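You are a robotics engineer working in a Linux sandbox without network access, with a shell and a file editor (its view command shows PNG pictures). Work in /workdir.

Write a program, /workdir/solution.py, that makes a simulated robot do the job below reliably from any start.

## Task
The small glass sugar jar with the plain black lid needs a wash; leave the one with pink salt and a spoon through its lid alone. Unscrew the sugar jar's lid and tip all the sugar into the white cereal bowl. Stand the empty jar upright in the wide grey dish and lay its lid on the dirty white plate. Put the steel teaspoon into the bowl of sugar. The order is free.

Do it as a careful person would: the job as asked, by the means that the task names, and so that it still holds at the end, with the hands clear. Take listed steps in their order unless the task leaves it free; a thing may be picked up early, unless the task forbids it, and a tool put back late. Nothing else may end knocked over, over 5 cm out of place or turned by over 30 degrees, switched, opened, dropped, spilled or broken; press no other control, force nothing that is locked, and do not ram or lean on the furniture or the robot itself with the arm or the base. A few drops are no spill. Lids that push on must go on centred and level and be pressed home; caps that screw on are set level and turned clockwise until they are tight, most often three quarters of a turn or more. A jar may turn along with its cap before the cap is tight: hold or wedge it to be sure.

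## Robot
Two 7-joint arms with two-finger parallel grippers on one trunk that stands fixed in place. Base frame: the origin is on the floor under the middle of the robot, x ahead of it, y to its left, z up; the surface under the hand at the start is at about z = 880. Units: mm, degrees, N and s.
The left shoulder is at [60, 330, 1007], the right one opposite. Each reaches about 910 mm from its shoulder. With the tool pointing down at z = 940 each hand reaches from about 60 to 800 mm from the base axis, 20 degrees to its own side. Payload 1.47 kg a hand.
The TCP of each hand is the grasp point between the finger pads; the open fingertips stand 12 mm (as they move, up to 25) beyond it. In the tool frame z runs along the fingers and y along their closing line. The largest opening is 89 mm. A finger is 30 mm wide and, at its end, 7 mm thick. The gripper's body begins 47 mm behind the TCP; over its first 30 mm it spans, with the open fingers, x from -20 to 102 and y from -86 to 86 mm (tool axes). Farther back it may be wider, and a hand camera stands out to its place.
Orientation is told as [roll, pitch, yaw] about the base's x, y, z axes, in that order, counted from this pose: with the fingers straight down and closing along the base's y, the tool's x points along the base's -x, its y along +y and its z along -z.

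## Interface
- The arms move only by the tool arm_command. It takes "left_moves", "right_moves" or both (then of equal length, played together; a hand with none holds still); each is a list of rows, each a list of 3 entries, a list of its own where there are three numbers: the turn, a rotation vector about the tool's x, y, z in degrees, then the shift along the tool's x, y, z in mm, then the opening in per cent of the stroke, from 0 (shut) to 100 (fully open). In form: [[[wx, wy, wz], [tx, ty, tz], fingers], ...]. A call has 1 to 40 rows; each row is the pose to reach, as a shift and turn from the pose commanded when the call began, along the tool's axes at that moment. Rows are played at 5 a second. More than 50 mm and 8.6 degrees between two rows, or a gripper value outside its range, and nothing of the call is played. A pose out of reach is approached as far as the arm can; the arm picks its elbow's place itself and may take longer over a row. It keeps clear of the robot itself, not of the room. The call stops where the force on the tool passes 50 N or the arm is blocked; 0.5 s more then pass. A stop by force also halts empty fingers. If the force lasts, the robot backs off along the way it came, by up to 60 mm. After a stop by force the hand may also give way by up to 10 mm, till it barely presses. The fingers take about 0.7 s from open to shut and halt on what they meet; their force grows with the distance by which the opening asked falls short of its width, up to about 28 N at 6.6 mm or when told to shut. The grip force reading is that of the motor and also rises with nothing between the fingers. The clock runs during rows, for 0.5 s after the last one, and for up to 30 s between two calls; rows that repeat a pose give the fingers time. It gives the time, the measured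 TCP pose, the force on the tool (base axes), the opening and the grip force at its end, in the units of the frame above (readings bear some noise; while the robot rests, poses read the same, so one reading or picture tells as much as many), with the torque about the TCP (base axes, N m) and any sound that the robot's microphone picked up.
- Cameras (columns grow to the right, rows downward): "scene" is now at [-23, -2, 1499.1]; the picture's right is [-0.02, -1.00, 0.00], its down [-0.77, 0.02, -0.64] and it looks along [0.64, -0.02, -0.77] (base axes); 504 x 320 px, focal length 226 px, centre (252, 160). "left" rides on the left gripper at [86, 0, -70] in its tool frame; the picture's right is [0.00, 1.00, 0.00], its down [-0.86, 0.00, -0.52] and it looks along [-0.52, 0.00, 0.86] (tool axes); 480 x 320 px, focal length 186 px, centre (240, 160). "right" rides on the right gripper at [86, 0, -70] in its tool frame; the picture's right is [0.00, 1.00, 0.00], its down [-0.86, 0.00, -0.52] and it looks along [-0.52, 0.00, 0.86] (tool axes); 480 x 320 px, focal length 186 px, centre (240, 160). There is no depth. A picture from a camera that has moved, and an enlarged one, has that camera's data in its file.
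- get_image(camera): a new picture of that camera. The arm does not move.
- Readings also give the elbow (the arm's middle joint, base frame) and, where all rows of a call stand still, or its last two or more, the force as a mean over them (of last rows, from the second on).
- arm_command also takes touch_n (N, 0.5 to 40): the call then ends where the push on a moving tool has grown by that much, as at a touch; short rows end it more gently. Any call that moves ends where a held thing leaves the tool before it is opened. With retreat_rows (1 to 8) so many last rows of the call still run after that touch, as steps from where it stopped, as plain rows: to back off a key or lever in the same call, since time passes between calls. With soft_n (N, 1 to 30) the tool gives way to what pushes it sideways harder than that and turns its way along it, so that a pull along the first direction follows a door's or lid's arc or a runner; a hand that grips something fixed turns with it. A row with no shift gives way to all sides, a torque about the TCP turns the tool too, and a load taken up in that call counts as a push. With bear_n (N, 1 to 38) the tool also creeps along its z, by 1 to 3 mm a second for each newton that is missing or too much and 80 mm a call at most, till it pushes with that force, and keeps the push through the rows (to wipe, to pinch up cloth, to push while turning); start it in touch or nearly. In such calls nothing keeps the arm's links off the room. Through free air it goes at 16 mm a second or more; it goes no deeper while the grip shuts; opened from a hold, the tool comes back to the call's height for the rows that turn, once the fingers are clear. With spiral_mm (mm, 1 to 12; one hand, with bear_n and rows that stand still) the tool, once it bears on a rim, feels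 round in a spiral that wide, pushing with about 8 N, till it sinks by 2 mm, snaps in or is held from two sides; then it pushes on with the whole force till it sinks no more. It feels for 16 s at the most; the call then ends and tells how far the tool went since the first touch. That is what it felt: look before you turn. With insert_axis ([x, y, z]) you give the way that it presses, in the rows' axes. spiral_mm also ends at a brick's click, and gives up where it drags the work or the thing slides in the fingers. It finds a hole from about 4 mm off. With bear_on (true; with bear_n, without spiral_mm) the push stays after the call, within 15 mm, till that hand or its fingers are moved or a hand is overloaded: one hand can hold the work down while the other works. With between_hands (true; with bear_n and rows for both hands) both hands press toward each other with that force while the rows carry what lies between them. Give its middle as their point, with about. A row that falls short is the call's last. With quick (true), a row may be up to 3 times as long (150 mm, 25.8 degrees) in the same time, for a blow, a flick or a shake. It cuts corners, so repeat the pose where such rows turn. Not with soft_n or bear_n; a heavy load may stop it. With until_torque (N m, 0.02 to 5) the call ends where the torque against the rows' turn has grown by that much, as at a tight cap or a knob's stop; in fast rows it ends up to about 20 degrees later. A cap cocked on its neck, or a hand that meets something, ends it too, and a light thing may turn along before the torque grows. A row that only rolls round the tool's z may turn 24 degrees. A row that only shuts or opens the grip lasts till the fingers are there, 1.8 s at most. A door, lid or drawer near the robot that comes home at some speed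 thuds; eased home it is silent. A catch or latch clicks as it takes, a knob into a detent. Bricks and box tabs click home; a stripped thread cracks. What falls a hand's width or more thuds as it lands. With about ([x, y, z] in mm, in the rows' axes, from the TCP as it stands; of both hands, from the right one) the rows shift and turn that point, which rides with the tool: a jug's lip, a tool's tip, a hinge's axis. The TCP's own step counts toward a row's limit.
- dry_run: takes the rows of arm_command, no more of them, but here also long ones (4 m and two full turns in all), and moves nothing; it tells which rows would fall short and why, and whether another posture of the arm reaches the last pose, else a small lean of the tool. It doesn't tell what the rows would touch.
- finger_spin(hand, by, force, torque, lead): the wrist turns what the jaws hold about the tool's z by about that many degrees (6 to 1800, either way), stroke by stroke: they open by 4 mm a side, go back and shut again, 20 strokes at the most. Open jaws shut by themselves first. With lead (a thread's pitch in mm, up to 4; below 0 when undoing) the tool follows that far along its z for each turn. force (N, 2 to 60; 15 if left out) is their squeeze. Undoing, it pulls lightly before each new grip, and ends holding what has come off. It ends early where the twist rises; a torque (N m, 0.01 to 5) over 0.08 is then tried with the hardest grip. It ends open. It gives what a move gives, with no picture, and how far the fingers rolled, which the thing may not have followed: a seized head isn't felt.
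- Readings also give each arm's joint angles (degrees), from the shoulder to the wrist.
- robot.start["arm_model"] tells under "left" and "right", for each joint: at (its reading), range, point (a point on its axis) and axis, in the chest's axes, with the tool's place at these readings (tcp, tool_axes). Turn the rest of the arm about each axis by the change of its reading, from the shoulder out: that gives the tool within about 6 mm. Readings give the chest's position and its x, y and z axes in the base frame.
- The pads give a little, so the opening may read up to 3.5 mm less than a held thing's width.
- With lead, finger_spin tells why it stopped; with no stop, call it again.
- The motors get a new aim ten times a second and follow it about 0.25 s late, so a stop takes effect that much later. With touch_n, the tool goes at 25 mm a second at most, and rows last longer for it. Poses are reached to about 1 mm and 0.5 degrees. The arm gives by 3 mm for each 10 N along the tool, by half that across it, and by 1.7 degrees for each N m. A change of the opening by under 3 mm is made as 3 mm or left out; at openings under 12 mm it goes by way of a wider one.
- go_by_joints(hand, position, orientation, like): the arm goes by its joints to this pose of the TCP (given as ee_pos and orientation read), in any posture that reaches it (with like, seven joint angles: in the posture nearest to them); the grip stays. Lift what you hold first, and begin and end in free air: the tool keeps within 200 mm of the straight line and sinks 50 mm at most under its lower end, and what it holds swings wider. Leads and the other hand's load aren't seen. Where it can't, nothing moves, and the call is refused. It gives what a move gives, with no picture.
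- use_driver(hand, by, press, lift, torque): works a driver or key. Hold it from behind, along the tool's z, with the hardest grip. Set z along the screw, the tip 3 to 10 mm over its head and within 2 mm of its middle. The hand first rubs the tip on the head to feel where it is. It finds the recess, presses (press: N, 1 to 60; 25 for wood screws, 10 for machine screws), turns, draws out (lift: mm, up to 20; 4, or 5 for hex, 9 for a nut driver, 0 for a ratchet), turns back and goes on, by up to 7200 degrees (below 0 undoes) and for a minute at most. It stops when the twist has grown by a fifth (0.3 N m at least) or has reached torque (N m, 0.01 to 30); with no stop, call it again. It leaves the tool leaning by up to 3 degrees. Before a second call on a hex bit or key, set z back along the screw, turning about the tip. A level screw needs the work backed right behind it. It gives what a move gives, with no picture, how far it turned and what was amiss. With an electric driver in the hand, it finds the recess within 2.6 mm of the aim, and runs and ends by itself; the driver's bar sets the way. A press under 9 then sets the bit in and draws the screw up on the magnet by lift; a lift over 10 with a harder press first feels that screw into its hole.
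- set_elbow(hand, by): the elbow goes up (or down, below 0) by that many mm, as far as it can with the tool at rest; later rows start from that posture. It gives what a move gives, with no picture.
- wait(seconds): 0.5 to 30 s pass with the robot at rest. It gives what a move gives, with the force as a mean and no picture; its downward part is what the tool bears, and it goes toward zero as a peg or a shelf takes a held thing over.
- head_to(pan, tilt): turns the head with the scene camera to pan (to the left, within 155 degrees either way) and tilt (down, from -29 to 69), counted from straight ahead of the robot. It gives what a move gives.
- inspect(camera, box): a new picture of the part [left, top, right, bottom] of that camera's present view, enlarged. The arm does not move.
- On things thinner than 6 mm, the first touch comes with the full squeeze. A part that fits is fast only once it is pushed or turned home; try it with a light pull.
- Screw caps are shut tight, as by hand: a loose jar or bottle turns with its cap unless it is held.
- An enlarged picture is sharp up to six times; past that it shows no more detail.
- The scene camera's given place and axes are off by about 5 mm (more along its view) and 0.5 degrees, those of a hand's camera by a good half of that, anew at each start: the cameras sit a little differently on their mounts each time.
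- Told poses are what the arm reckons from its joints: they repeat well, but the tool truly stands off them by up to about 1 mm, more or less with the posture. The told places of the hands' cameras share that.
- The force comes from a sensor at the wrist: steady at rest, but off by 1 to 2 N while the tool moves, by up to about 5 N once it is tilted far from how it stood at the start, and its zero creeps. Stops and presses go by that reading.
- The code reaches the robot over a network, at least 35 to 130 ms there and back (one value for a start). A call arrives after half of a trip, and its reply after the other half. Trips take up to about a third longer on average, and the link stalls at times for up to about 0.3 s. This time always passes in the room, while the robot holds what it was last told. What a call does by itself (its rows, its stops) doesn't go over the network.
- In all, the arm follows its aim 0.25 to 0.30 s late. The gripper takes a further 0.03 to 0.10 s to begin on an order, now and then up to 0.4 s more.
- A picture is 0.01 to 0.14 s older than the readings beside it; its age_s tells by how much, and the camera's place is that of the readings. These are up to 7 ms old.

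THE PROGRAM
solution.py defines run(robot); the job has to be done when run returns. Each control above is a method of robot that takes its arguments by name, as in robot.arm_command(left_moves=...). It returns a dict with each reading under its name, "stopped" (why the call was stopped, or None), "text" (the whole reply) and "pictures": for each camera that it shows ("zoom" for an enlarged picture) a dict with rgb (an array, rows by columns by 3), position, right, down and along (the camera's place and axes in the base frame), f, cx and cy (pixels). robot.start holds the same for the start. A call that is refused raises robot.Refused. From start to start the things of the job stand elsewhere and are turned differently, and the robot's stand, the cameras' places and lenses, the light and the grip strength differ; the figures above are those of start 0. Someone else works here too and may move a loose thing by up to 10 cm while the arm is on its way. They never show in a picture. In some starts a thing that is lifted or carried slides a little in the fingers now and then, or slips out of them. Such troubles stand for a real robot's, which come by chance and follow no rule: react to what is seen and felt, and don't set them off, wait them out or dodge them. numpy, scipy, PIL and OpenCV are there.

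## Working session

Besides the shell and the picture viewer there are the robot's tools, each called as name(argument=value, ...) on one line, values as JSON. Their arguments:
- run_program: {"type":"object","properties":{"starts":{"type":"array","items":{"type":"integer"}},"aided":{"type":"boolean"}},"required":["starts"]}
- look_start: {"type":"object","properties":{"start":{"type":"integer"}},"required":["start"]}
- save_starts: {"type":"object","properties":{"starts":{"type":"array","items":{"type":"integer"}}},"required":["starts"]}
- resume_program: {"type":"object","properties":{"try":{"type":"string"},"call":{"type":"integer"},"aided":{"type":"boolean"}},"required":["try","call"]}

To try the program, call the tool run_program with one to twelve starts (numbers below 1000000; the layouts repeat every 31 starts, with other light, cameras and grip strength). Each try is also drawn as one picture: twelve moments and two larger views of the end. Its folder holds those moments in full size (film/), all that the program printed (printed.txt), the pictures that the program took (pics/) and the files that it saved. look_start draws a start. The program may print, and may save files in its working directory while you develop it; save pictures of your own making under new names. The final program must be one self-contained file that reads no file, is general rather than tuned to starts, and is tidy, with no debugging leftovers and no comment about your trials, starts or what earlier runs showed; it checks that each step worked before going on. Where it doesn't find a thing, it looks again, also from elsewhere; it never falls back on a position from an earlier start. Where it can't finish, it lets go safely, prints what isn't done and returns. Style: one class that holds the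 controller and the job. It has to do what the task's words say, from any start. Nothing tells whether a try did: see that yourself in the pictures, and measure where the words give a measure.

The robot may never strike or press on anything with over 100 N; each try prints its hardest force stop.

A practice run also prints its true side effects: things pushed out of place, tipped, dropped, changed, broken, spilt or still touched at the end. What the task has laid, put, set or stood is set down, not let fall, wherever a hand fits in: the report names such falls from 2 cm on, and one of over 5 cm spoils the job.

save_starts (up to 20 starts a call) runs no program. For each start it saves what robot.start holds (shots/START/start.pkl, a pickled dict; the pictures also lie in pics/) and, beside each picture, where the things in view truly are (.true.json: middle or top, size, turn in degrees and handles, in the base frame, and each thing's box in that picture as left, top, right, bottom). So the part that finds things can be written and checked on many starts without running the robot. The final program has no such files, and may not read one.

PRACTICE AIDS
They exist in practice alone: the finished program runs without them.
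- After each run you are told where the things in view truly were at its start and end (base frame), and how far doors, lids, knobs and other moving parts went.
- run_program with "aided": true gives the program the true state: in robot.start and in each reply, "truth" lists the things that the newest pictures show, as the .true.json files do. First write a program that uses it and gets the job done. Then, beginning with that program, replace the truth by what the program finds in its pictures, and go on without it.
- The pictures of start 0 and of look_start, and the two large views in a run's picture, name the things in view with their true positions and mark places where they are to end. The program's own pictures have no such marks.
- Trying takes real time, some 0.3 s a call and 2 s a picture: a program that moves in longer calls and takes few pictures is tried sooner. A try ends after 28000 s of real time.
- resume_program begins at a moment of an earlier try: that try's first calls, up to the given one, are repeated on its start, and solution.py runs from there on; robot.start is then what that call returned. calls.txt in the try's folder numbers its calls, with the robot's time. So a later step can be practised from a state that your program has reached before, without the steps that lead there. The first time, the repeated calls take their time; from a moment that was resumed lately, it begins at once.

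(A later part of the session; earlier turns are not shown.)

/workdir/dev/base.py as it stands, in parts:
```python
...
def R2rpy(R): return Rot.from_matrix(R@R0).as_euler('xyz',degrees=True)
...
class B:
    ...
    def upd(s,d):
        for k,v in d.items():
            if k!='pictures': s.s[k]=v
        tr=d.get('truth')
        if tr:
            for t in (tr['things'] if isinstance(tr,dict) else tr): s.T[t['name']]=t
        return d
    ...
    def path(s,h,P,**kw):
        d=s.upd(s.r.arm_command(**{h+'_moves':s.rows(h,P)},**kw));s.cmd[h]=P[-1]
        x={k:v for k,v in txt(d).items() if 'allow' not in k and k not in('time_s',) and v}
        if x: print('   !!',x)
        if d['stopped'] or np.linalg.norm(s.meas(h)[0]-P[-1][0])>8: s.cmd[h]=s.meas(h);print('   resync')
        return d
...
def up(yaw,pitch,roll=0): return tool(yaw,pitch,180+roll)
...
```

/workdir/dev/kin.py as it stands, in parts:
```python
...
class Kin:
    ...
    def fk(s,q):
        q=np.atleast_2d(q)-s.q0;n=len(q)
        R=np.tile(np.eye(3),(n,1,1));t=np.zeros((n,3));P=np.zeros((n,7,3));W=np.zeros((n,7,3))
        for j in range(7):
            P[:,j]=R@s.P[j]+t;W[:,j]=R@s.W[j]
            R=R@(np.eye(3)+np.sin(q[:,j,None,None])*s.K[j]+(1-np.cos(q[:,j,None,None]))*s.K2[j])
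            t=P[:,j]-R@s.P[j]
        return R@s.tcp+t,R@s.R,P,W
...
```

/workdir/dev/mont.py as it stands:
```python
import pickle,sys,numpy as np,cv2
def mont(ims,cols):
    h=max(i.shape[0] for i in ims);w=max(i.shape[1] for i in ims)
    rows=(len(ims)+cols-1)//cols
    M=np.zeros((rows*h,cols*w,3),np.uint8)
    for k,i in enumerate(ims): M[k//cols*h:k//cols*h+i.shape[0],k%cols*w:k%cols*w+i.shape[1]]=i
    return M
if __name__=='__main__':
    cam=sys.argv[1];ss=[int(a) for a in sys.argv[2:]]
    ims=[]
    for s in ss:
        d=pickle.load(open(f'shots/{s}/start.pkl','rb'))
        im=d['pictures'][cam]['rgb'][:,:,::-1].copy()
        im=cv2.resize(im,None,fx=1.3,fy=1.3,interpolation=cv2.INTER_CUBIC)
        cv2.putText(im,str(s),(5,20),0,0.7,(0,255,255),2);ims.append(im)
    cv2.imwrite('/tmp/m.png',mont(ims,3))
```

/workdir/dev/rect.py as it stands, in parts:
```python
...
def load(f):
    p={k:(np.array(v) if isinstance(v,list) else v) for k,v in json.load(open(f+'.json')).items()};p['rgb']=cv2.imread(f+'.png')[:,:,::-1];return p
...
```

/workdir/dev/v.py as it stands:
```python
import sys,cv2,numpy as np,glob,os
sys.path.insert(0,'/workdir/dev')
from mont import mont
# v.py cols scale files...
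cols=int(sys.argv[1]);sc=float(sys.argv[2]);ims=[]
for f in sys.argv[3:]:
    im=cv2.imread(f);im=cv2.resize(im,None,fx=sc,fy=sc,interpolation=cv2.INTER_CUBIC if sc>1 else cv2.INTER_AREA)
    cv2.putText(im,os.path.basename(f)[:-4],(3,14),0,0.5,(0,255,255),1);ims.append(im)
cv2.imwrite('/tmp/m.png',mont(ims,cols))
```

run_program(starts=[19], aided=true)

```text
start 19: the program ran to its end; ended at 59 s after 33 calls; force stops 0; side effects: none; picture: runs/008_start19/film.png
truly, at the start (base frame, mm): sugar jar middle [449.0, -82.0, 932.0], turned 164.0 degrees; cereal bowl middle [598.0, -105.0, 914.0], turned -175.0 degrees; pasta bowl middle [505.0, -658.0, 902.0], turned -151.0 degrees; sugar jar lid middle [449.0, -82.0, 981.0], turned 164.0 degrees; lunch plate middle [747.0, 172.0, 890.0], turned 173.0 degrees; teaspoon middle [783.0, -65.0, 887.0], turned -22.0 degrees
truly, at the end (base frame, mm): sugar jar middle [449.0, -82.0, 932.0], turned 164.0 degrees; cereal bowl middle [598.0, -105.0, 914.0], turned -175.0 degrees; pasta bowl middle [505.0, -658.0, 902.0], turned -151.0 degrees; sugar jar lid middle [449.0, -82.0, 981.0], turned 164.0 degrees; lunch plate middle [747.0, 172.0, 890.0], turned 173.0 degrees; teaspoon middle [783.0, -65.0, 887.0], turned -22.0 degrees; slice of bread middle [549.0, 459.0, 893.0]; bread plate middle [550.0, 460.0, 890.0], turned -90.0 degrees
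truly, parts that move: tea drawer slides from 0 (shut) to 420 (open) mm: 0 at the start, 0 to 0 on the way, 0 at the end
-0.] {}
[-133.  -55.   83.   91.  -11.  154.  -38.] step 101 dev 73 sink 0 dt 2.9 [ 0.  2.  1. -0.  0.  0.  2.] {}
[-109.  -38.  109.   86.  -38.  135.  -48.] step 27 dev 13 sink 0 dt 1.5 [-0.  1.  1.  0. -0.  0.  0.] {}
[-103.   -5.   84.   83.  -29.  119.  -81.] step 33 dev 21 sink 0 dt 1.6 [ 4.  3. -1. -0. -2.  1.  2.] {}
[   4.   42.   93.   75.  -39.  160. -138.] step 102 dev 65 sink 0 dt 2.8 [ 0. -0. -0. -0.  0. -0. -0.] {}
[  11.   28.   69.   47.  -66.  144. -134.] step 27 dev 28 sink 0 dt 1.5 [ 0.  0. -0. -0. -0.  0. -0.] {}
[  8.  57. 109.  16. -34. 135. -80.] step 54 dev 23 sink 16 dt 2.3 [ -8. -10. -44.  15.  42.  -8. -11.] {}
[ -55.  -18.   36.   97.   89.   75. -157.] step 80 dev 85 sink 0 dt 2.3 [ 4.  1. -3. -0. -1. -1. -0.] {}
[ -36.    0.   19.  101.   68.   89. -132.] step 25 dev 11 sink 0 dt 1.2 [-3. -0.  3.  0.  0. -0. -0.] {}
[ -74.  -24.   18.  113.   63.   98. -145.] step 34 dev 18 sink 0 dt 1.7 [ 0. -0. -0.  0.  0. -0. -0.] {}
[  5.  13. -23.  47.  57. 151. -51.] step 94 dev 48 sink 0 dt 2.6 [-1. -0.  1.  0. -0. -0. -0.] {}
[ -6.  19. -23.  38.  68. 155. -74.] step 22 dev 1 sink 0 dt 1.2 [-1. -0.  2. -0. -1. -0.  0.] {}
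[ 23.   0. -47.  59.  36. 140. -88.] step 31 dev 5 sink 0 dt 1.4 [-5. -0.  5.  1. -0. -0.  0.] {}
[118.  12. -79.  56. -25. 102. -64.] step 100 dev 78 sink 38 dt 2.8 [-4. -1.  6. -1. -2.  1.  0.] {}
[ 96.   8. -87.  72. -42. 117. -92.] step 29 dev 34 sink 0 dt 1.3 [-1. -2.  3. -0. -2.  1.  1.] {}
[ 87.   3. -95.  74.  -2. 121. -54.] step 41 dev 12 sink 0 dt 1.7 [-0.  2. -2.  0.  2. -0. -2.] {}
[ 99. -10. -83.  83.  26. 130. -98.] step 42 dev 28 sink 17 dt 1.5 [ 1. -2.  1.  0. -1. -1.  1.] {}
[ 111.   -1. -111.   72.   46.  139.  -90.] step 28 dev 5 sink 0 dt 1.3 [-8.  0.  8.  0.  0.  0. -0.] {}
[  77.   48. -161.   39.   95.  140. -125.] step 58 dev 72 sink 0 dt 1.7 [ 3. -1.  5. -1. -7. -2.  0.] {}
[ 131.  -29. -105.   92.   30.   90.  -87.] step 74 dev 207 sink 0 dt 2.5 [-2. -3.  4.  0. -3. -2.  2.] {}
[128. -32. -85.  71.  24.  79. -68.] step 21 dev 13 sink 0 dt 1.3 [ 1. -1.  1. -0. -2. -0.  1.] {}
[ 131.  -18. -108.   61.   49.  108.  -60.] step 29 dev 8 sink 1 dt 1.4 [-3. -2.  7.  1. -4. -2.  1.] {}
[  25.   41.  -50.   11.   13.  142. -155.] step 102 dev 64 sink 0 dt 2.6 [  9. -13.  17.  25. -20. -12.   6.] {}
[  58.   26.  -25.   48.   -3.  118. -144.] step 23 dev 17 sink 0 dt 1.2 [-4.  0.  7. -1. -3.  1.  2.] {}
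[ 63.   5.   7.  79. -56. 132. -84.] step 58 dev 20 sink 0 dt 1.9 [-0. -0.  0.  0. -0. -0.  0.] {}
```

```bash
cd /workdir; cat runs/008_start19/printed.txt | head -20 | cut -c1-200
```

```text
[  39.  -42.  -19.  106.  -11.  104. -103.] step 34 dev 3 sink 0 dt 1.4 [-0. -0.  0.  0.  0. -0.  0.] {}
[  9. -49. -12. 112.  -8.  95. -69.] step 34 dev 3 sink 0 dt 1.5 [-1. -0.  0.  0.  0. -0. -0.] {}
[-20. -56.  -6. 119.  -4.  86. -34.] step 34 dev 2 sink 0 dt 1.4 [ 1. -0. -0. -0. -1.  0.  1.] {}
[-50. -63.   0. 126.   0.  77.   0.] step 33 dev 2 sink 0 dt 1.5 [-1.  0.  0.  0.  1.  0. -0.] {}
[  0. -63.   0. 126.   0.  77.   0.] step 51 dev 23 sink 0 dt 1.7 [ 0. -0.  0.  0. -0. -0. -0.] {}
[  0. -30.   0. 100.   0.  77.   0.] step 33 dev 11 sink 0 dt 1.5 [ 0.  0.  0. -0.  0.  0. -0.] {}
[-20.  -2.   1.  77.   7.  94.   7.] step 28 dev 9 sink 0 dt 1.3 [ 3.  0. -3. -0. -0.  0. -0.] {}
[-32.  26.  17.  68.  51. 110.  44.] step 44 dev 22 sink 7 dt 1.6 [ 1. -0. -1.  0.  0.  0. -0.] {}
[-133.  -55.   83.   91.  -11.  154.  -38.] step 101 dev 73 sink 0 dt 2.9 [ 0.  2.  1. -0.  0.  0.  2.] {}
[-109.  -38.  109.   86.  -38.  135.  -48.] step 27 dev 13 sink 0 dt 1.5 [-0.  1.  1.  0. -0.  0.  0.] {}
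[-103.   -5.   84.   83.  -29.  119.  -81.] step 33 dev 21 sink 0 dt 1.6 [ 4.  3. -1. -0. -2.  1.  2.] {}
[   4.   42.   93.   75.  -39.  160. -138.] step 102 dev 65 sink 0 dt 2.8 [ 0. -0. -0. -0.  0. -0. -0.] {}
[  11.   28.   69.   47.  -66.  144. -134.] step 27 dev 28 sink 0 dt 1.5 [ 0.  0. -0. -0. -0.  0. -0.] {}
[  8.  57. 109.  16. -34. 135. -80.] step 54 dev 23 sink 16 dt 2.3 [ -8. -10. -44.  15.  42.  -8. -11.] {}
[ -55.  -18.   36.   97.   89.   75. -157.] step 80 dev 85 sink 0 dt 2.3 [ 4.  1. -3. -0. -1. -1. -0.] {}
[ -36.    0.   19.  101.   68.   89. -132.] step 25 dev 11 sink 0 dt 1.2 [-3. -0.  3.  0.  0. -0. -0.] {}
[ -74.  -24.   18.  113.   63.   98. -145.] step 34 dev 18 sink 0 dt 1.7 [ 0. -0. -0.  0.  0. -0. -0.] {}
[  5.  13. -23.  47.  57. 151. -51.] step 94 dev 48 sink 0 dt 2.6 [-1. -0.  1.  0. -0. -0. -0.] {}
[ -6.  19. -23.  38.  68. 155. -74.] step 22 dev 1 sink 0 dt 1.2 [-1. -0.  2. -0. -1. -0.  0.] {}
[ 23.   0. -47.  59.  36. 140. -88.] step 31 dev 5 sink 0 dt 1.4 [-5. -0.  5.  1. -0. -0.  0.] {}
```

```bash
cd /workdir; python3 - <<'E'
import sys,pickle;sys.path.insert(0,'dev')
from base import *;from kin import *
np.set_printoptions(precision=0,suppress=True,linewidth=200)
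st=pickle.load(open('shots/7/start.pkl','rb'));k=Kin(st,'right')
for q in ([0,-35,0,100,0,75,0],[0,-40,0,105,0,80,0],[0,-35,0,100,0,85,0],[0,-40,0,110,0,80,0]):
    p,R,P,W=k.fk(np.radians(q));print(q,p,p[0]+R[0]@[86,0,-70],P[0,3],P[0,4])
for s in range(0,40):
    st=pickle.load(open(f'shots/{s}/start.pkl','rb'));print(s,*[np.array(st[k]) for k in('left_ee_pos','right_ee_pos','left_joint angles','right_joint angles')],st['left_orientation']) if s%3==0 else 0
E
cat > dev/e5.py <<'E'
import json
def run(robot):
    b=B(robot);K={h:Kin(robot.start,h) for h in('left','right')}
    pan=robot.start['head pan, tilt'][0];log={}
    def swing(h,az):
        sg=1 if h=='left' else -1
        q=np.radians([-sg*az,-35,0,100,0,80,0]);q0=np.radians(b.s[h+'_joint angles']);n=int(np.ceil(np.abs(q-q0).max()/1.3))
        for i in range(1,n+1):
            qi=q0+(q-q0)*i/n;p,R,_,_=K[h].fk(qi)
            try: b.upd(robot.go_by_joints(hand=h,position=list(map(float,p[0])),orientation=list(map(float,R2rpy(R[0]))),like=list(map(float,np.degrees(qi)))))
            except robot.Refused as e: print('refused',h,az,e)
            e=np.abs(np.degrees(qi)-b.s[h+'_joint angles']).max()
            if e>10: print('mismatch',h,az,e)
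    def shot(cam,box=None):
        d=robot.inspect(camera=cam,box=box) if box else robot.get_image(camera=cam)
        pic=dict(list(d['pictures'].values())[0]);pic['cam']=cam;pic['q']={h:b.s[h+'_joint angles'] for h in K};pics.append(pic)
    pics=[]
    for c,p in robot.start['pictures'].items(): pics.append(dict(p,cam=c,q={h:b.s[h+'_joint angles'] for h in K}))
    swing('left',45+max(0,pan)*.5);swing('right',-45+min(0,pan)*.5)
    b.upd(robot.head_to(pan=pan,tilt=48))
    shot('scene');shot('scene',[40,60,292,220]);shot('scene',[212,60,464,220])
    C=580*np.array([np.cos(np.radians(pan)),np.sin(np.radians(pan))])
    for h,sg in(('left',1),('right',-1)):
        az=np.degrees(np.arctan2(C[1]-330*sg,C[0]-60))+sg*20
        swing(h,az);shot(h)
    import pickle
    pickle.dump(dict(pics=pics,start={k:v for k,v in robot.start.items() if k!='pictures'}),open('survey.pkl','wb'))
E
cat dev/base.py dev/kin.py dev/e5.py > solution.py
```

```text
[0, -35, 0, 100, 0, 75, 0] [[ 429. -330. 1352.]] [ 450. -330. 1461.] [ -65. -330. 1277.] [ 213. -330. 1492.]
[0, -40, 0, 105, 0, 80, 0] [[ 393. -330. 1322.]] [ 424. -330. 1428.] [ -88. -330. 1265.] [ 189. -330. 1480.]
[0, -35, 0, 100, 0, 85, 0] [[ 402. -330. 1316.]] [ 441. -330. 1420.] [ -65. -330. 1277.] [ 213. -330. 1492.]
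[0, -40, 0, 110, 0, 80, 0] [[ 396. -330. 1279.]] [ 436. -330. 1383.] [ -88. -330. 1265.] [ 207. -330. 1455.]
0 [ 290.  136. 1276.] [ 298. -119. 1264.] [  49.  -20.   -6.   83.   -2.  116. -138.] [  44.  -18.   -2.   84.   -1.  114. -138.] [0.0, -0.1, 0.0]
3 [ 381.   91. 1225.] [ 354. -168. 1256.] [  34.   -7.    3.   81.    0.  106. -144.] [  72.  -20.  -30.   84.  -10.  113. -140.] [0.0, 0.0, 0.1]
6 [ 309.   83. 1277.] [ 269. -174. 1313.] [  37.  -10.    6.   74.    1.  116. -136.] [  51.  -21.   -8.   75.   -4.  125. -139.] [0.0, 0.1, 0.1]
9 [ 387.   62. 1199.] [ 309. -240. 1225.] [  32.   -5.    7.   84.    1.  101. -141.] [  68.  -37.  -24.  101.  -16.  113. -138.] [0.0, 0.0, -0.1]
12 [ 317.   49. 1256.] [ 264. -182. 1326.] [  40.   -8.    7.   76.    1.  112. -133.] [  57.  -20.  -12.   71.   -5.  128. -137.] [0.0, 0.0, 0.0]
15 [ 314.   64. 1236.] [ 332. -207. 1272.] [  40.  -12.    5.   85.    1.  108. -135.] [  83.  -28.  -33.   84.  -17.  119. -135.] [0.0, 0.0, 0.0]
18 [ 460.   58. 1234.] [ 277. -161. 1307.] [  18.   14.   22.   54.   -6.  113. -142.] [  51.  -19.   -8.   76.   -3.  123. -138.] [0.0, 0.0, 0.0]
21 [ 355.  164. 1236.] [ 363. -145. 1199.] [  66.  -20.  -25.   89.   -9.  109. -141.] [  64.  -20.  -24.   96.   -8.  102. -140.] [0.0, 0.0, 0.0]
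24 [ 314.   64. 1229.] [ 315. -232. 1221.] [  41.  -13.    4.   86.    1.  106. -135.] [  69.  -36.  -25.  101.  -16.  112. -138.] [0.0, 0.0, 0.0]
27 [ 256.  385. 1265.] [ 320.   13. 1237.] [-54. -40.  15.  96.  11. 122. 143.] [  47.    1.    6.   70.   -0.  109. -127.] [0.0, 0.0, 0.0]
30 [ 460.   56. 1239.] [ 327. -215. 1288.] [  19.   16.   23.   52.   -6.  114. -142.] [  75.  -25.  -29.   80.  -14.  121. -140.] [0.0, 0.0, 0.0]
33 [ 358.  158. 1199.] [ 304. -102. 1290.] [  61.  -22.  -22.   98.   -8.  102. -141.] [  43.  -11.    0.   73.    0.  119. -137.] [0.0, 0.0, -0.1]
36 [ 311.   74. 1237.] [ 270. -172. 1293.] [  40.  -14.    4.   86.    1.  108. -136.] [  53.  -24.   -9.   82.   -4.  121. -137.] [0.1, 0.1, -0.1]
39 [ 294.  127. 1274.] [ 292. -132. 1286.] [  49.  -18.   -5.   82.   -2.  116. -137.] [  46.  -17.   -4.   79.   -1.  118. -138.] [0.0, 0.0, 0.0]
```

run_program(starts=[27,19], aided=true)

```text
start 27: the program ran to its end; ended at 15 s after 13 calls; force stops 0; side effects: none; picture: runs/009_start27/film.png
truly, at the start (base frame, mm): sugar jar middle [505.0, 329.0, 932.0], turned -43.0 degrees; cereal bowl middle [242.0, 537.0, 914.0], turned 136.0 degrees; pasta bowl middle [832.0, 38.0, 902.0], turned 97.0 degrees; sugar jar lid middle [505.0, 329.0, 981.0], turned -43.0 degrees; lunch plate middle [357.0, 781.0, 890.0], turned -45.0 degrees; teaspoon middle [667.0, 507.0, 887.0], turned -33.0 degrees
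truly, at the end (base frame, mm): sugar jar middle [505.0, 329.0, 932.0], turned -43.0 degrees; cereal bowl middle [242.0, 537.0, 914.0], turned 136.0 degrees; pasta bowl middle [832.0, 38.0, 902.0], turned 97.0 degrees; sugar jar lid middle [505.0, 329.0, 981.0], turned -43.0 degrees; lunch plate middle [357.0, 781.0, 890.0], turned -45.0 degrees; teaspoon middle [667.0, 507.0, 887.0], turned -33.0 degrees

start 19: the program ran to its end; ended at 15 s after 13 calls; force stops 0; side effects: none; picture: runs/009_start19/film.png
truly, at the start (base frame, mm): sugar jar middle [449.0, -82.0, 932.0], turned 164.0 degrees; cereal bowl middle [598.0, -105.0, 914.0], turned -175.0 degrees; pasta bowl middle [505.0, -658.0, 902.0], turned -151.0 degrees; sugar jar lid middle [449.0, -82.0, 981.0], turned 164.0 degrees; lunch plate middle [747.0, 172.0, 890.0], turned 173.0 degrees; teaspoon middle [783.0, -65.0, 887.0], turned -22.0 degrees
truly, at the end (base frame, mm): sugar jar middle [449.0, -82.0, 932.0], turned 164.0 degrees; cereal bowl middle [598.0, -105.0, 914.0], turned -175.0 degrees; pasta bowl middle [505.0, -658.0, 902.0], turned -151.0 degrees; sugar jar lid middle [449.0, -82.0, 981.0], turned 164.0 degrees; lunch plate middle [747.0, 172.0, 890.0], turned 173.0 degrees; teaspoon middle [783.0, -65.0, 887.0], turned -22.0 degrees
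```

```bash
cd /workdir; python3 dev/v.py 4 0.95 runs/009_start27/pics/*.png runs/009_start19/pics/*.png
```

```text
(no output)
```

View /tmp/m.png

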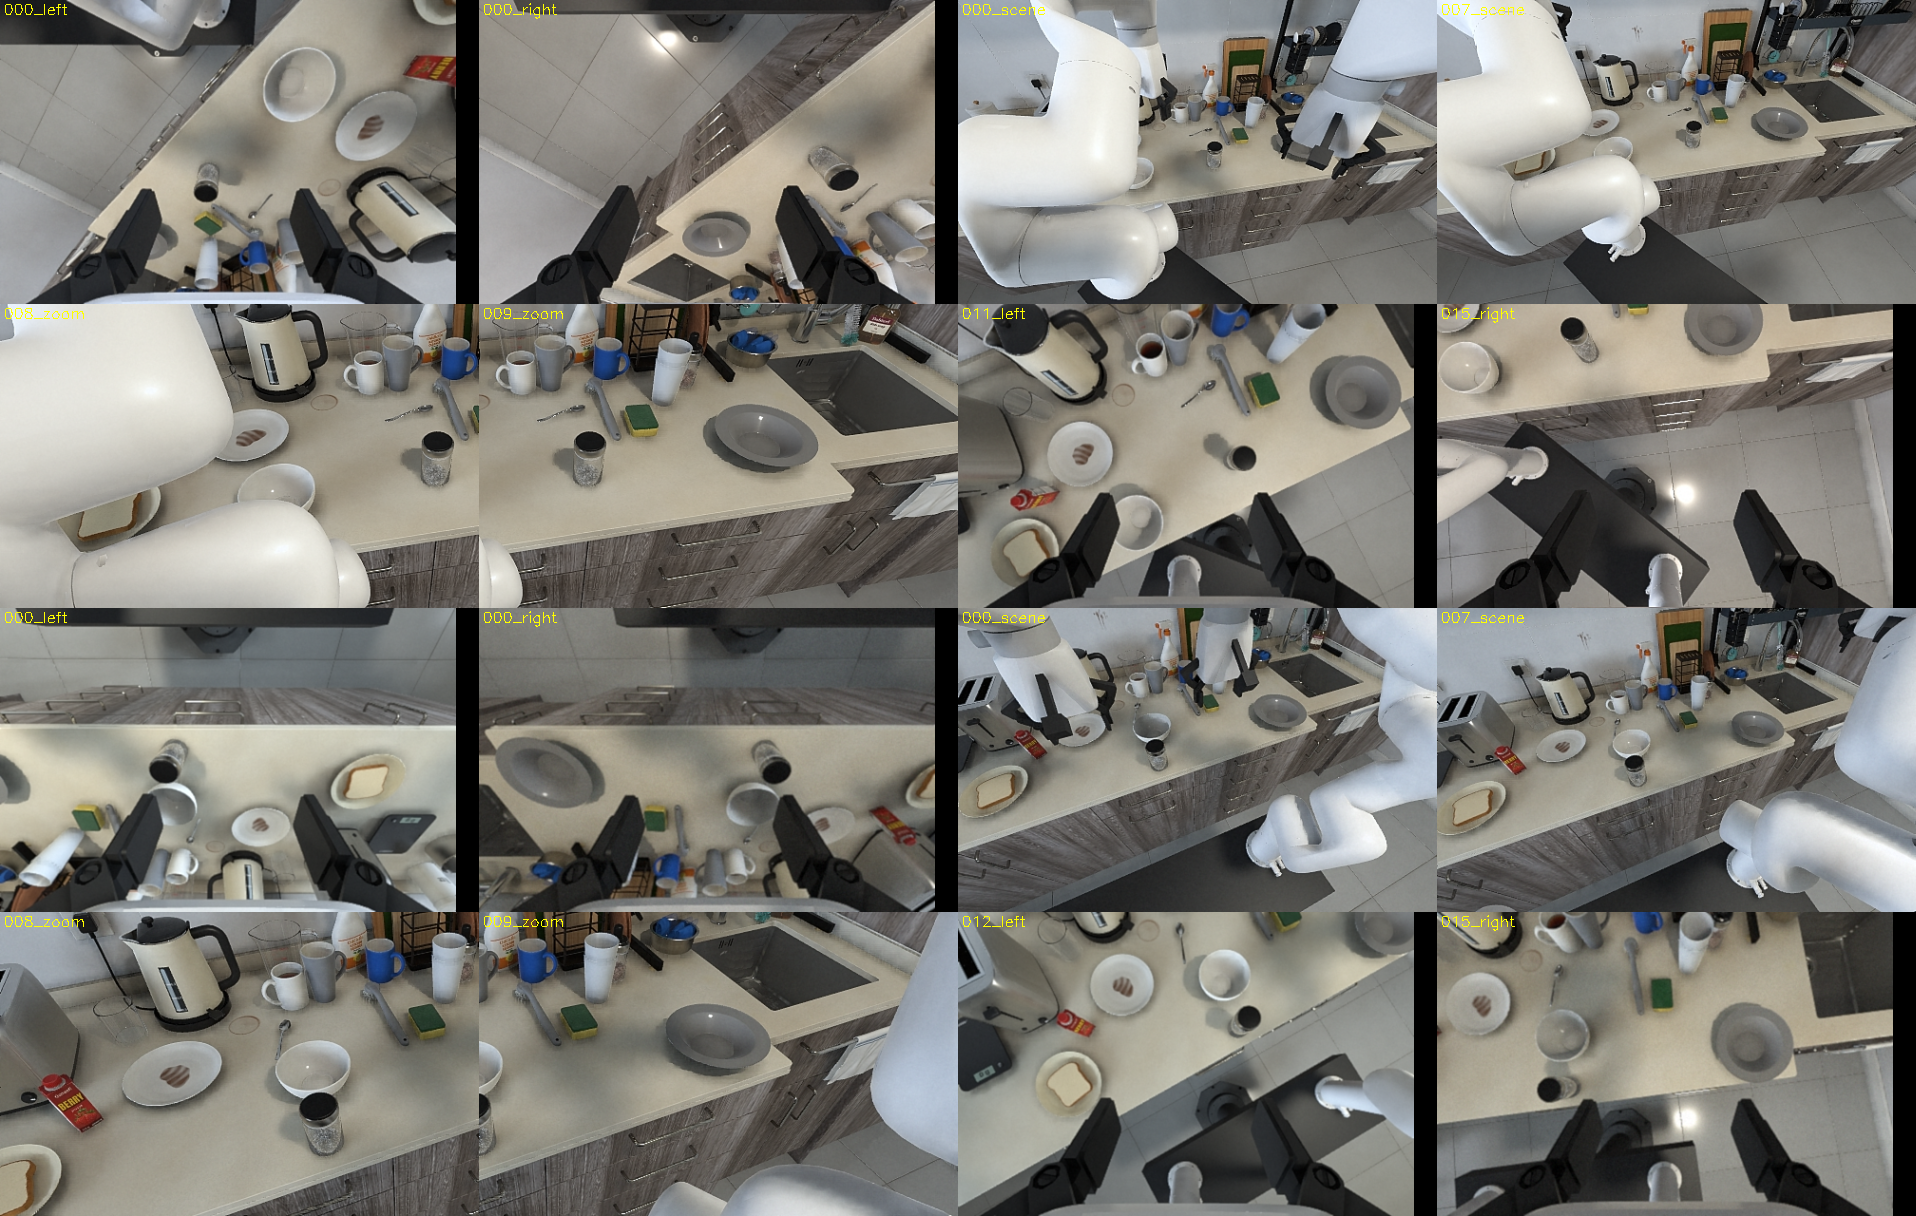

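```bash
cd /workdir; sed -i 's/-35,0,100,0,80,0/-35,0,108,0,57,0/' dev/e5.py; cat dev/base.py dev/kin.py dev/e5.py > solution.py
```

```text
(no output)
```

run_program(starts=[93,94,95,96,97,98,101,102,104,105,106,108], aided=true)

```text
start 93: the program ran to its end; ended at 14 s after 12 calls; force stops 0; side effects: none; picture: runs/010_start93/film.png
truly, at the start (base frame, mm): sugar jar middle [351.0, -84.0, 932.0], turned 153.0 degrees; cereal bowl middle [371.0, 103.0, 914.0], turned -64.0 degrees; pasta bowl middle [388.0, -315.0, 902.0], turned -170.0 degrees; sugar jar lid middle [351.0, -84.0, 981.0], turned 153.0 degrees; lunch plate middle [601.0, 284.0, 890.0], turned -6.0 degrees; teaspoon middle [697.0, -52.0, 887.0], turned 115.0 degrees; sponge middle [600.0, -305.0, 896.0]; lid middle [580.0, 438.0, 996.0], turned -60.0 degrees
truly, at the end (base frame, mm): sugar jar middle [351.0, -84.0, 932.0], turned 153.0 degrees; cereal bowl middle [371.0, 103.0, 914.0], turned -64.0 degrees; pasta bowl middle [388.0, -315.0, 902.0], turned -170.0 degrees; sugar jar lid middle [351.0, -84.0, 981.0], turned 153.0 degrees; lunch plate middle [601.0, 284.0, 890.0], turned -6.0 degrees; teaspoon middle [697.0, -52.0, 887.0], turned 115.0 degrees; lid middle [580.0, 438.0, 996.0], turned -60.0 degrees
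truly, parts that move: toaster lever slides from 0 (shut) to 76 (open) mm: -0 at the start, -0 to -0 on the way, -0 at the end

start 94: the program ran to its end; ended at 15 s after 12 calls; force stops 0; side effects: none; picture: runs/010_start94/film.png
truly, at the start (base frame, mm): sugar jar middle [607.0, -54.0, 932.0], turned 29.0 degrees; cereal bowl middle [316.0, 156.0, 914.0], turned -94.0 degrees; pasta bowl middle [351.0, -406.0, 902.0], turned 83.0 degrees; sugar jar lid middle [607.0, -54.0, 981.0], turned 29.0 degrees; lunch plate middle [593.0, 208.0, 890.0], turned 119.0 degrees; teaspoon middle [604.0, -167.0, 887.0], turned 175.0 degrees
truly, at the end (base frame, mm): sugar jar middle [607.0, -54.0, 932.0], turned 29.0 degrees; cereal bowl middle [316.0, 156.0, 914.0], turned -94.0 degrees; pasta bowl middle [351.0, -406.0, 902.0], turned 83.0 degrees; sugar jar lid middle [607.0, -54.0, 981.0], turned 29.0 degrees; lunch plate middle [593.0, 208.0, 890.0], turned 119.0 degrees; teaspoon middle [604.0, -167.0, 887.0], turned 175.0 degrees; steel pot clip middle [705.0, -588.0, 1259.0], turned -90.0 degrees; frother plunger middle [705.0, -614.0, 1232.0], turned -90.0 degrees; plastic spoon middle [741.0, -604.0, 1234.0], turned 10.0 degrees; plastic beaker middle [645.0, -404.0, 977.0], turned -90.0 degrees; cutlery caddy middle [717.0, -618.0, 1212.0], turned -90.0 degrees; lid middle [530.0, 438.0, 996.0], turned -60.0 degrees
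truly, parts that move: toaster lever slides from 0 (shut) to 76 (open) mm: -0 at the start, -0 to -0 on the way, -0 at the end; toaster browning dial turns from 0 (shut) to 250 (open) degrees: 100 at the start, 100 to 100 on the way, 100 at the end; kettle lid turns from 0 (shut) to 82 (open) degrees: -0 at the start, -0 to -0 on the way, -0 at the end

start 95: the program ran to its end; ended at 14 s after 12 calls; force stops 0; side effects: none; picture: runs/010_start95/film.png
truly, at the start (base frame, mm): sugar jar middle [677.0, 38.0, 932.0], turned -101.0 degrees; cereal bowl middle [424.0, 248.0, 914.0], turned 63.0 degrees; pasta bowl middle [383.0, -297.0, 902.0], turned -80.0 degrees; sugar jar lid middle [677.0, 38.0, 981.0], turned -101.0 degrees; lunch plate middle [655.0, 300.0, 890.0], turned -90.0 degrees; teaspoon middle [661.0, -109.0, 887.0], turned -6.0 degrees; lid middle [580.0, 438.0, 996.0], turned -60.0 degrees
truly, at the end (base frame, mm): sugar jar middle [677.0, 38.0, 932.0], turned -101.0 degrees; cereal bowl middle [424.0, 248.0, 914.0], turned 63.0 degrees; pasta bowl middle [383.0, -297.0, 902.0], turned -80.0 degrees; sugar jar lid middle [677.0, 38.0, 981.0], turned -101.0 degrees; lunch plate middle [655.0, 300.0, 890.0], turned -90.0 degrees; teaspoon middle [661.0, -109.0, 887.0], turned -6.0 degrees; steel pot clip middle [755.0, -587.0, 1259.0], turned -90.0 degrees; frother plunger middle [755.0, -614.0, 1232.0], turned -90.0 degrees; plastic spoon middle [791.0, -604.0, 1234.0], turned 10.0 degrees; cutlery caddy middle [767.0, -618.0, 1212.0], turned -90.0 degrees; plastic beaker middle [695.0, -404.0, 977.0], turned -90.0 degrees

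start 96: the program ran to its end; ended at 15 s after 12 calls; force stops 0; side effects: none; picture: runs/010_start96/film.png
truly, at the start (base frame, mm): sugar jar middle [631.0, -77.0, 932.0], turned -141.0 degrees; cereal bowl middle [408.0, 107.0, 914.0], turned -17.0 degrees; pasta bowl middle [527.0, -548.0, 902.0], turned -5.0 degrees; sugar jar lid middle [631.0, -77.0, 981.0], turned -141.0 degrees; lunch plate middle [660.0, 165.0, 890.0], turned -62.0 degrees; teaspoon middle [653.0, -180.0, 887.0], turned -178.0 degrees; lid middle [630.0, 388.0, 996.0], turned -60.0 degrees; juice box middle [630.0, 388.0, 939.0], turned -60.0 degrees
truly, at the end (base frame, mm): sugar jar middle [631.0, -77.0, 932.0], turned -141.0 degrees; cereal bowl middle [408.0, 107.0, 914.0], turned -17.0 degrees; pasta bowl middle [527.0, -548.0, 902.0], turned -5.0 degrees; sugar jar lid middle [631.0, -77.0, 981.0], turned -141.0 degrees; lunch plate middle [660.0, 165.0, 890.0], turned -62.0 degrees; teaspoon middle [653.0, -180.0, 887.0], turned -178.0 degrees; steel pot clip middle [805.0, -638.0, 1259.0], turned -90.0 degrees
truly, parts that move: toaster browning dial turns from 0 (shut) to 250 (open) degrees: 100 at the start, 100 to 100 on the way, 100 at the end

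start 97: the program ran to its end; ended at 16 s after 12 calls; force stops 0; side effects: none; picture: runs/010_start97/film.png
truly, at the start (base frame, mm): sugar jar middle [294.0, -153.0, 932.0], turned -144.0 degrees; cereal bowl middle [476.0, -91.0, 914.0], turned 161.0 degrees; pasta bowl middle [341.0, -376.0, 902.0], turned -102.0 degrees; sugar jar lid middle [294.0, -153.0, 981.0], turned -144.0 degrees; lunch plate middle [547.0, 165.0, 890.0], turned -19.0 degrees; teaspoon middle [623.0, -137.0, 887.0], turned -106.0 degrees; lid middle [530.0, 338.0, 996.0], turned -60.0 degrees
truly, at the end (base frame, mm): sugar jar middle [294.0, -153.0, 932.0], turned -144.0 degrees; cereal bowl middle [476.0, -91.0, 914.0], turned 161.0 degrees; pasta bowl middle [341.0, -376.0, 902.0], turned -102.0 degrees; sugar jar lid middle [294.0, -153.0, 981.0], turned -144.0 degrees; lunch plate middle [547.0, 165.0, 890.0], turned -19.0 degrees; teaspoon middle [623.0, -137.0, 887.0], turned -106.0 degrees; steel pot clip middle [705.0, -688.0, 1259.0], turned -90.0 degrees; frother plunger middle [705.0, -714.0, 1232.0], turned -90.0 degrees; cutlery caddy middle [717.0, -718.0, 1212.0], turned -90.0 degrees; plastic beaker middle [645.0, -504.0, 977.0], turned -90.0 degrees; lid middle [530.0, 338.0, 996.0], turned -60.0 degrees
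truly, parts that move: toaster lever slides from 0 (shut) to 76 (open) mm: -0 at the start, -0 to -0 on the way, -0 at the end; toaster browning dial turns from 0 (shut) to 250 (open) degrees: 100 at the start, 100 to 100 on the way, 100 at the end; kettle lid turns from 0 (shut) to 82 (open) degrees: -0 at the start, -0 to -0 on the way, -0 at the end
mismatch left 45.0 28.700000000000006

start 98: the program ran to its end; ended at 14 s after 12 calls; force stops 0; side effects: none; picture: runs/010_start98/film.png
truly, at the start (base frame, mm): sugar jar middle [468.0, -6.0, 932.0], turned -95.0 degrees; cereal bowl middle [628.0, 11.0, 914.0], turned 8.0 degrees; pasta bowl middle [451.0, -431.0, 902.0], turned -11.0 degrees; sugar jar lid middle [468.0, -6.0, 981.0], turned -95.0 degrees; lunch plate middle [705.0, 250.0, 890.0], turned -90.0 degrees; teaspoon middle [700.0, -147.0, 887.0], turned 29.0 degrees; lid middle [630.0, 388.0, 996.0], turned -60.0 degrees; juice box middle [630.0, 388.0, 939.0], turned -60.0 degrees
truly, at the end (base frame, mm): sugar jar middle [468.0, -6.0, 932.0], turned -95.0 degrees; cereal bowl middle [628.0, 11.0, 914.0], turned 8.0 degrees; pasta bowl middle [451.0, -431.0, 902.0], turned -11.0 degrees; sugar jar lid middle [468.0, -6.0, 981.0], turned -95.0 degrees; lunch plate middle [705.0, 250.0, 890.0], turned -90.0 degrees; teaspoon middle [700.0, -147.0, 887.0], turned 29.0 degrees
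truly, parts that move: toaster browning dial turns from 0 (shut) to 250 (open) degrees: 100 at the start, 100 to 100 on the way, 100 at the end

start 101: the program ran to its end; ended at 14 s after 12 calls; force stops 0; side effects: none; picture: runs/010_start101/film.png
truly, at the start (base frame, mm): sugar jar middle [620.0, -96.0, 932.0], turned 9.0 degrees; cereal bowl middle [459.0, 116.0, 914.0], turned -106.0 degrees; pasta bowl middle [464.0, -447.0, 902.0], turned 88.0 degrees; sugar jar lid middle [620.0, -96.0, 981.0], turned 9.0 degrees; lunch plate middle [722.0, 260.0, 890.0], turned 98.0 degrees; teaspoon middle [680.0, -172.0, 887.0], turned 2.0 degrees
truly, at the end (base frame, mm): sugar jar middle [620.0, -96.0, 932.0], turned 9.0 degrees; cereal bowl middle [459.0, 116.0, 914.0], turned -106.0 degrees; pasta bowl middle [464.0, -447.0, 902.0], turned 88.0 degrees; sugar jar lid middle [620.0, -96.0, 981.0], turned 9.0 degrees; lunch plate middle [722.0, 260.0, 890.0], turned 98.0 degrees; teaspoon middle [680.0, -172.0, 887.0], turned 2.0 degrees; steel pot clip middle [805.0, -588.0, 1259.0], turned -90.0 degrees
truly, parts that move: toaster browning dial turns from 0 (shut) to 250 (open) degrees: 100 at the start, 100 to 100 on the way, 100 at the end

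start 102: the program ran to its end; ended at 15 s after 12 calls; force stops 0; side effects: none; picture: runs/010_start102/film.png
truly, at the start (base frame, mm): sugar jar middle [482.0, -200.0, 932.0], turned 88.0 degrees; cereal bowl middle [577.0, 52.0, 914.0], turned -89.0 degrees; pasta bowl middle [498.0, -588.0, 902.0], turned 145.0 degrees; sugar jar lid middle [482.0, -200.0, 981.0], turned 88.0 degrees; lunch plate middle [705.0, 250.0, 890.0], turned -90.0 degrees; teaspoon middle [745.0, -77.0, 887.0], turned -126.0 degrees; lid middle [630.0, 388.0, 996.0], turned -60.0 degrees
truly, at the end (base frame, mm): sugar jar middle [482.0, -200.0, 932.0], turned 88.0 degrees; cereal bowl middle [577.0, 52.0, 914.0], turned -89.0 degrees; pasta bowl middle [498.0, -588.0, 902.0], turned 145.0 degrees; sugar jar lid middle [482.0, -200.0, 981.0], turned 88.0 degrees; lunch plate middle [705.0, 250.0, 890.0], turned -90.0 degrees; teaspoon middle [745.0, -77.0, 887.0], turned -126.0 degrees; lid middle [630.0, 388.0, 996.0], turned -60.0 degrees
truly, parts that move: toaster browning dial turns from 0 (shut) to 250 (open) degrees: 100 at the start, 100 to 100 on the way, 100 at the end
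mismatch right -46.55 57.550000000000004

start 104: the program ran to its end; ended at 15 s after 12 calls; force stops 0; side effects: none; picture: runs/010_start104/film.png
truly, at the start (base frame, mm): sugar jar middle [362.0, -35.0, 932.0], turned 79.0 degrees; cereal bowl middle [384.0, 145.0, 914.0], turned -107.0 degrees; pasta bowl middle [479.0, -575.0, 902.0], turned 175.0 degrees; sugar jar lid middle [362.0, -35.0, 981.0], turned 79.0 degrees; lunch plate middle [625.0, 172.0, 890.0], turned -179.0 degrees; teaspoon middle [677.0, -82.0, 887.0], turned 63.0 degrees
truly, at the end (base frame, mm): sugar jar middle [362.0, -35.0, 932.0], turned 79.0 degrees; cereal bowl middle [384.0, 145.0, 914.0], turned -107.0 degrees; pasta bowl middle [479.0, -575.0, 902.0], turned 175.0 degrees; sugar jar lid middle [362.0, -35.0, 981.0], turned 79.0 degrees; lunch plate middle [625.0, 172.0, 890.0], turned -179.0 degrees; teaspoon middle [677.0, -82.0, 887.0], turned 63.0 degrees; lid middle [580.0, 338.0, 996.0], turned -60.0 degrees; steel pot clip middle [755.0, -687.0, 1259.0], turned -90.0 degrees
truly, parts that move: toaster browning dial turns from 0 (shut) to 250 (open) degrees: 100 at the start, 100 to 100 on the way, 100 at the end; toaster lever slides from 0 (shut) to 76 (open) mm: -0 at the start, -0 to -0 on the way, -0 at the end

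start 105: the program ran to its end; ended at 15 s after 12 calls; force stops 0; side effects: none; picture: runs/010_start105/film.png
truly, at the start (base frame, mm): sugar jar middle [562.0, -144.0, 932.0], turned 143.0 degrees; cereal bowl middle [520.0, 16.0, 914.0], turned 161.0 degrees; pasta bowl middle [470.0, -370.0, 902.0], turned -90.0 degrees; sugar jar lid middle [562.0, -144.0, 981.0], turned 143.0 degrees; lunch plate middle [705.0, 250.0, 890.0], turned -90.0 degrees; teaspoon middle [680.0, -163.0, 887.0], turned -130.0 degrees; lid middle [630.0, 388.0, 996.0], turned -60.0 degrees
truly, at the end (base frame, mm): sugar jar middle [562.0, -144.0, 932.0], turned 143.0 degrees; cereal bowl middle [520.0, 16.0, 914.0], turned 161.0 degrees; pasta bowl middle [470.0, -370.0, 902.0], turned -90.0 degrees; sugar jar lid middle [562.0, -144.0, 981.0], turned 143.0 degrees; lunch plate middle [705.0, 250.0, 890.0], turned -90.0 degrees; teaspoon middle [680.0, -163.0, 887.0], turned -130.0 degrees
truly, parts that move: toaster browning dial turns from 0 (shut) to 250 (open) degrees: 100 at the start, 100 to 100 on the way, 100 at the end; toaster lever slides from 0 (shut) to 76 (open) mm: -0 at the start, -0 to -0 on the way, -0 at the end

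start 106: the program ran to its end; ended at 14 s after 12 calls; force stops 0; side effects: none; picture: runs/010_start106/film.png
truly, at the start (base frame, mm): sugar jar middle [439.0, -113.0, 932.0], turned -142.0 degrees; cereal bowl middle [713.0, -53.0, 914.0], turned 44.0 degrees; pasta bowl middle [495.0, -548.0, 902.0], turned 12.0 degrees; sugar jar lid middle [439.0, -113.0, 981.0], turned -142.0 degrees; lunch plate middle [755.0, 200.0, 890.0], turned -90.0 degrees; teaspoon middle [758.0, -219.0, 887.0], turned 179.0 degrees
truly, at the end (base frame, mm): sugar jar middle [439.0, -113.0, 932.0], turned -142.0 degrees; cereal bowl middle [713.0, -53.0, 914.0], turned 44.0 degrees; pasta bowl middle [495.0, -548.0, 902.0], turned 12.0 degrees; sugar jar lid middle [439.0, -113.0, 981.0], turned -142.0 degrees; lunch plate middle [755.0, 200.0, 890.0], turned -90.0 degrees; teaspoon middle [758.0, -219.0, 887.0], turned 179.0 degrees

start 108: the program ran to its end; ended at 14 s after 12 calls; force stops 0; side effects: none; picture: runs/010_start108/film.png
truly, at the start (base frame, mm): sugar jar middle [421.0, -80.0, 932.0], turned 146.0 degrees; cereal bowl middle [687.0, -86.0, 914.0], turned 69.0 degrees; pasta bowl middle [457.0, -436.0, 902.0], turned 6.0 degrees; sugar jar lid middle [421.0, -80.0, 981.0], turned 146.0 degrees; lunch plate middle [604.0, 153.0, 890.0], turned -92.0 degrees; teaspoon middle [639.0, -233.0, 887.0], turned 167.0 degrees; lid middle [630.0, 338.0, 996.0], turned -60.0 degrees; juice box middle [630.0, 338.0, 939.0], turned -60.0 degrees
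truly, at the end (base frame, mm): sugar jar middle [421.0, -80.0, 932.0], turned 146.0 degrees; cereal bowl middle [687.0, -86.0, 914.0], turned 69.0 degrees; pasta bowl middle [457.0, -436.0, 902.0], turned 6.0 degrees; sugar jar lid middle [421.0, -80.0, 981.0], turned 146.0 degrees; lunch plate middle [604.0, 153.0, 890.0], turned -92.0 degrees; teaspoon middle [639.0, -233.0, 887.0], turned 167.0 degrees; lid middle [630.0, 338.0, 996.0], turned -60.0 degrees
truly, parts that move: toaster browning dial turns from 0 (shut) to 250 (open) degrees: 100 at the start, 100 to 100 on the way, 100 at the end; toaster lever slides from 0 (shut) to 76 (open) mm: -0 at the start, -0 to -0 on the way, -0 at the end
```

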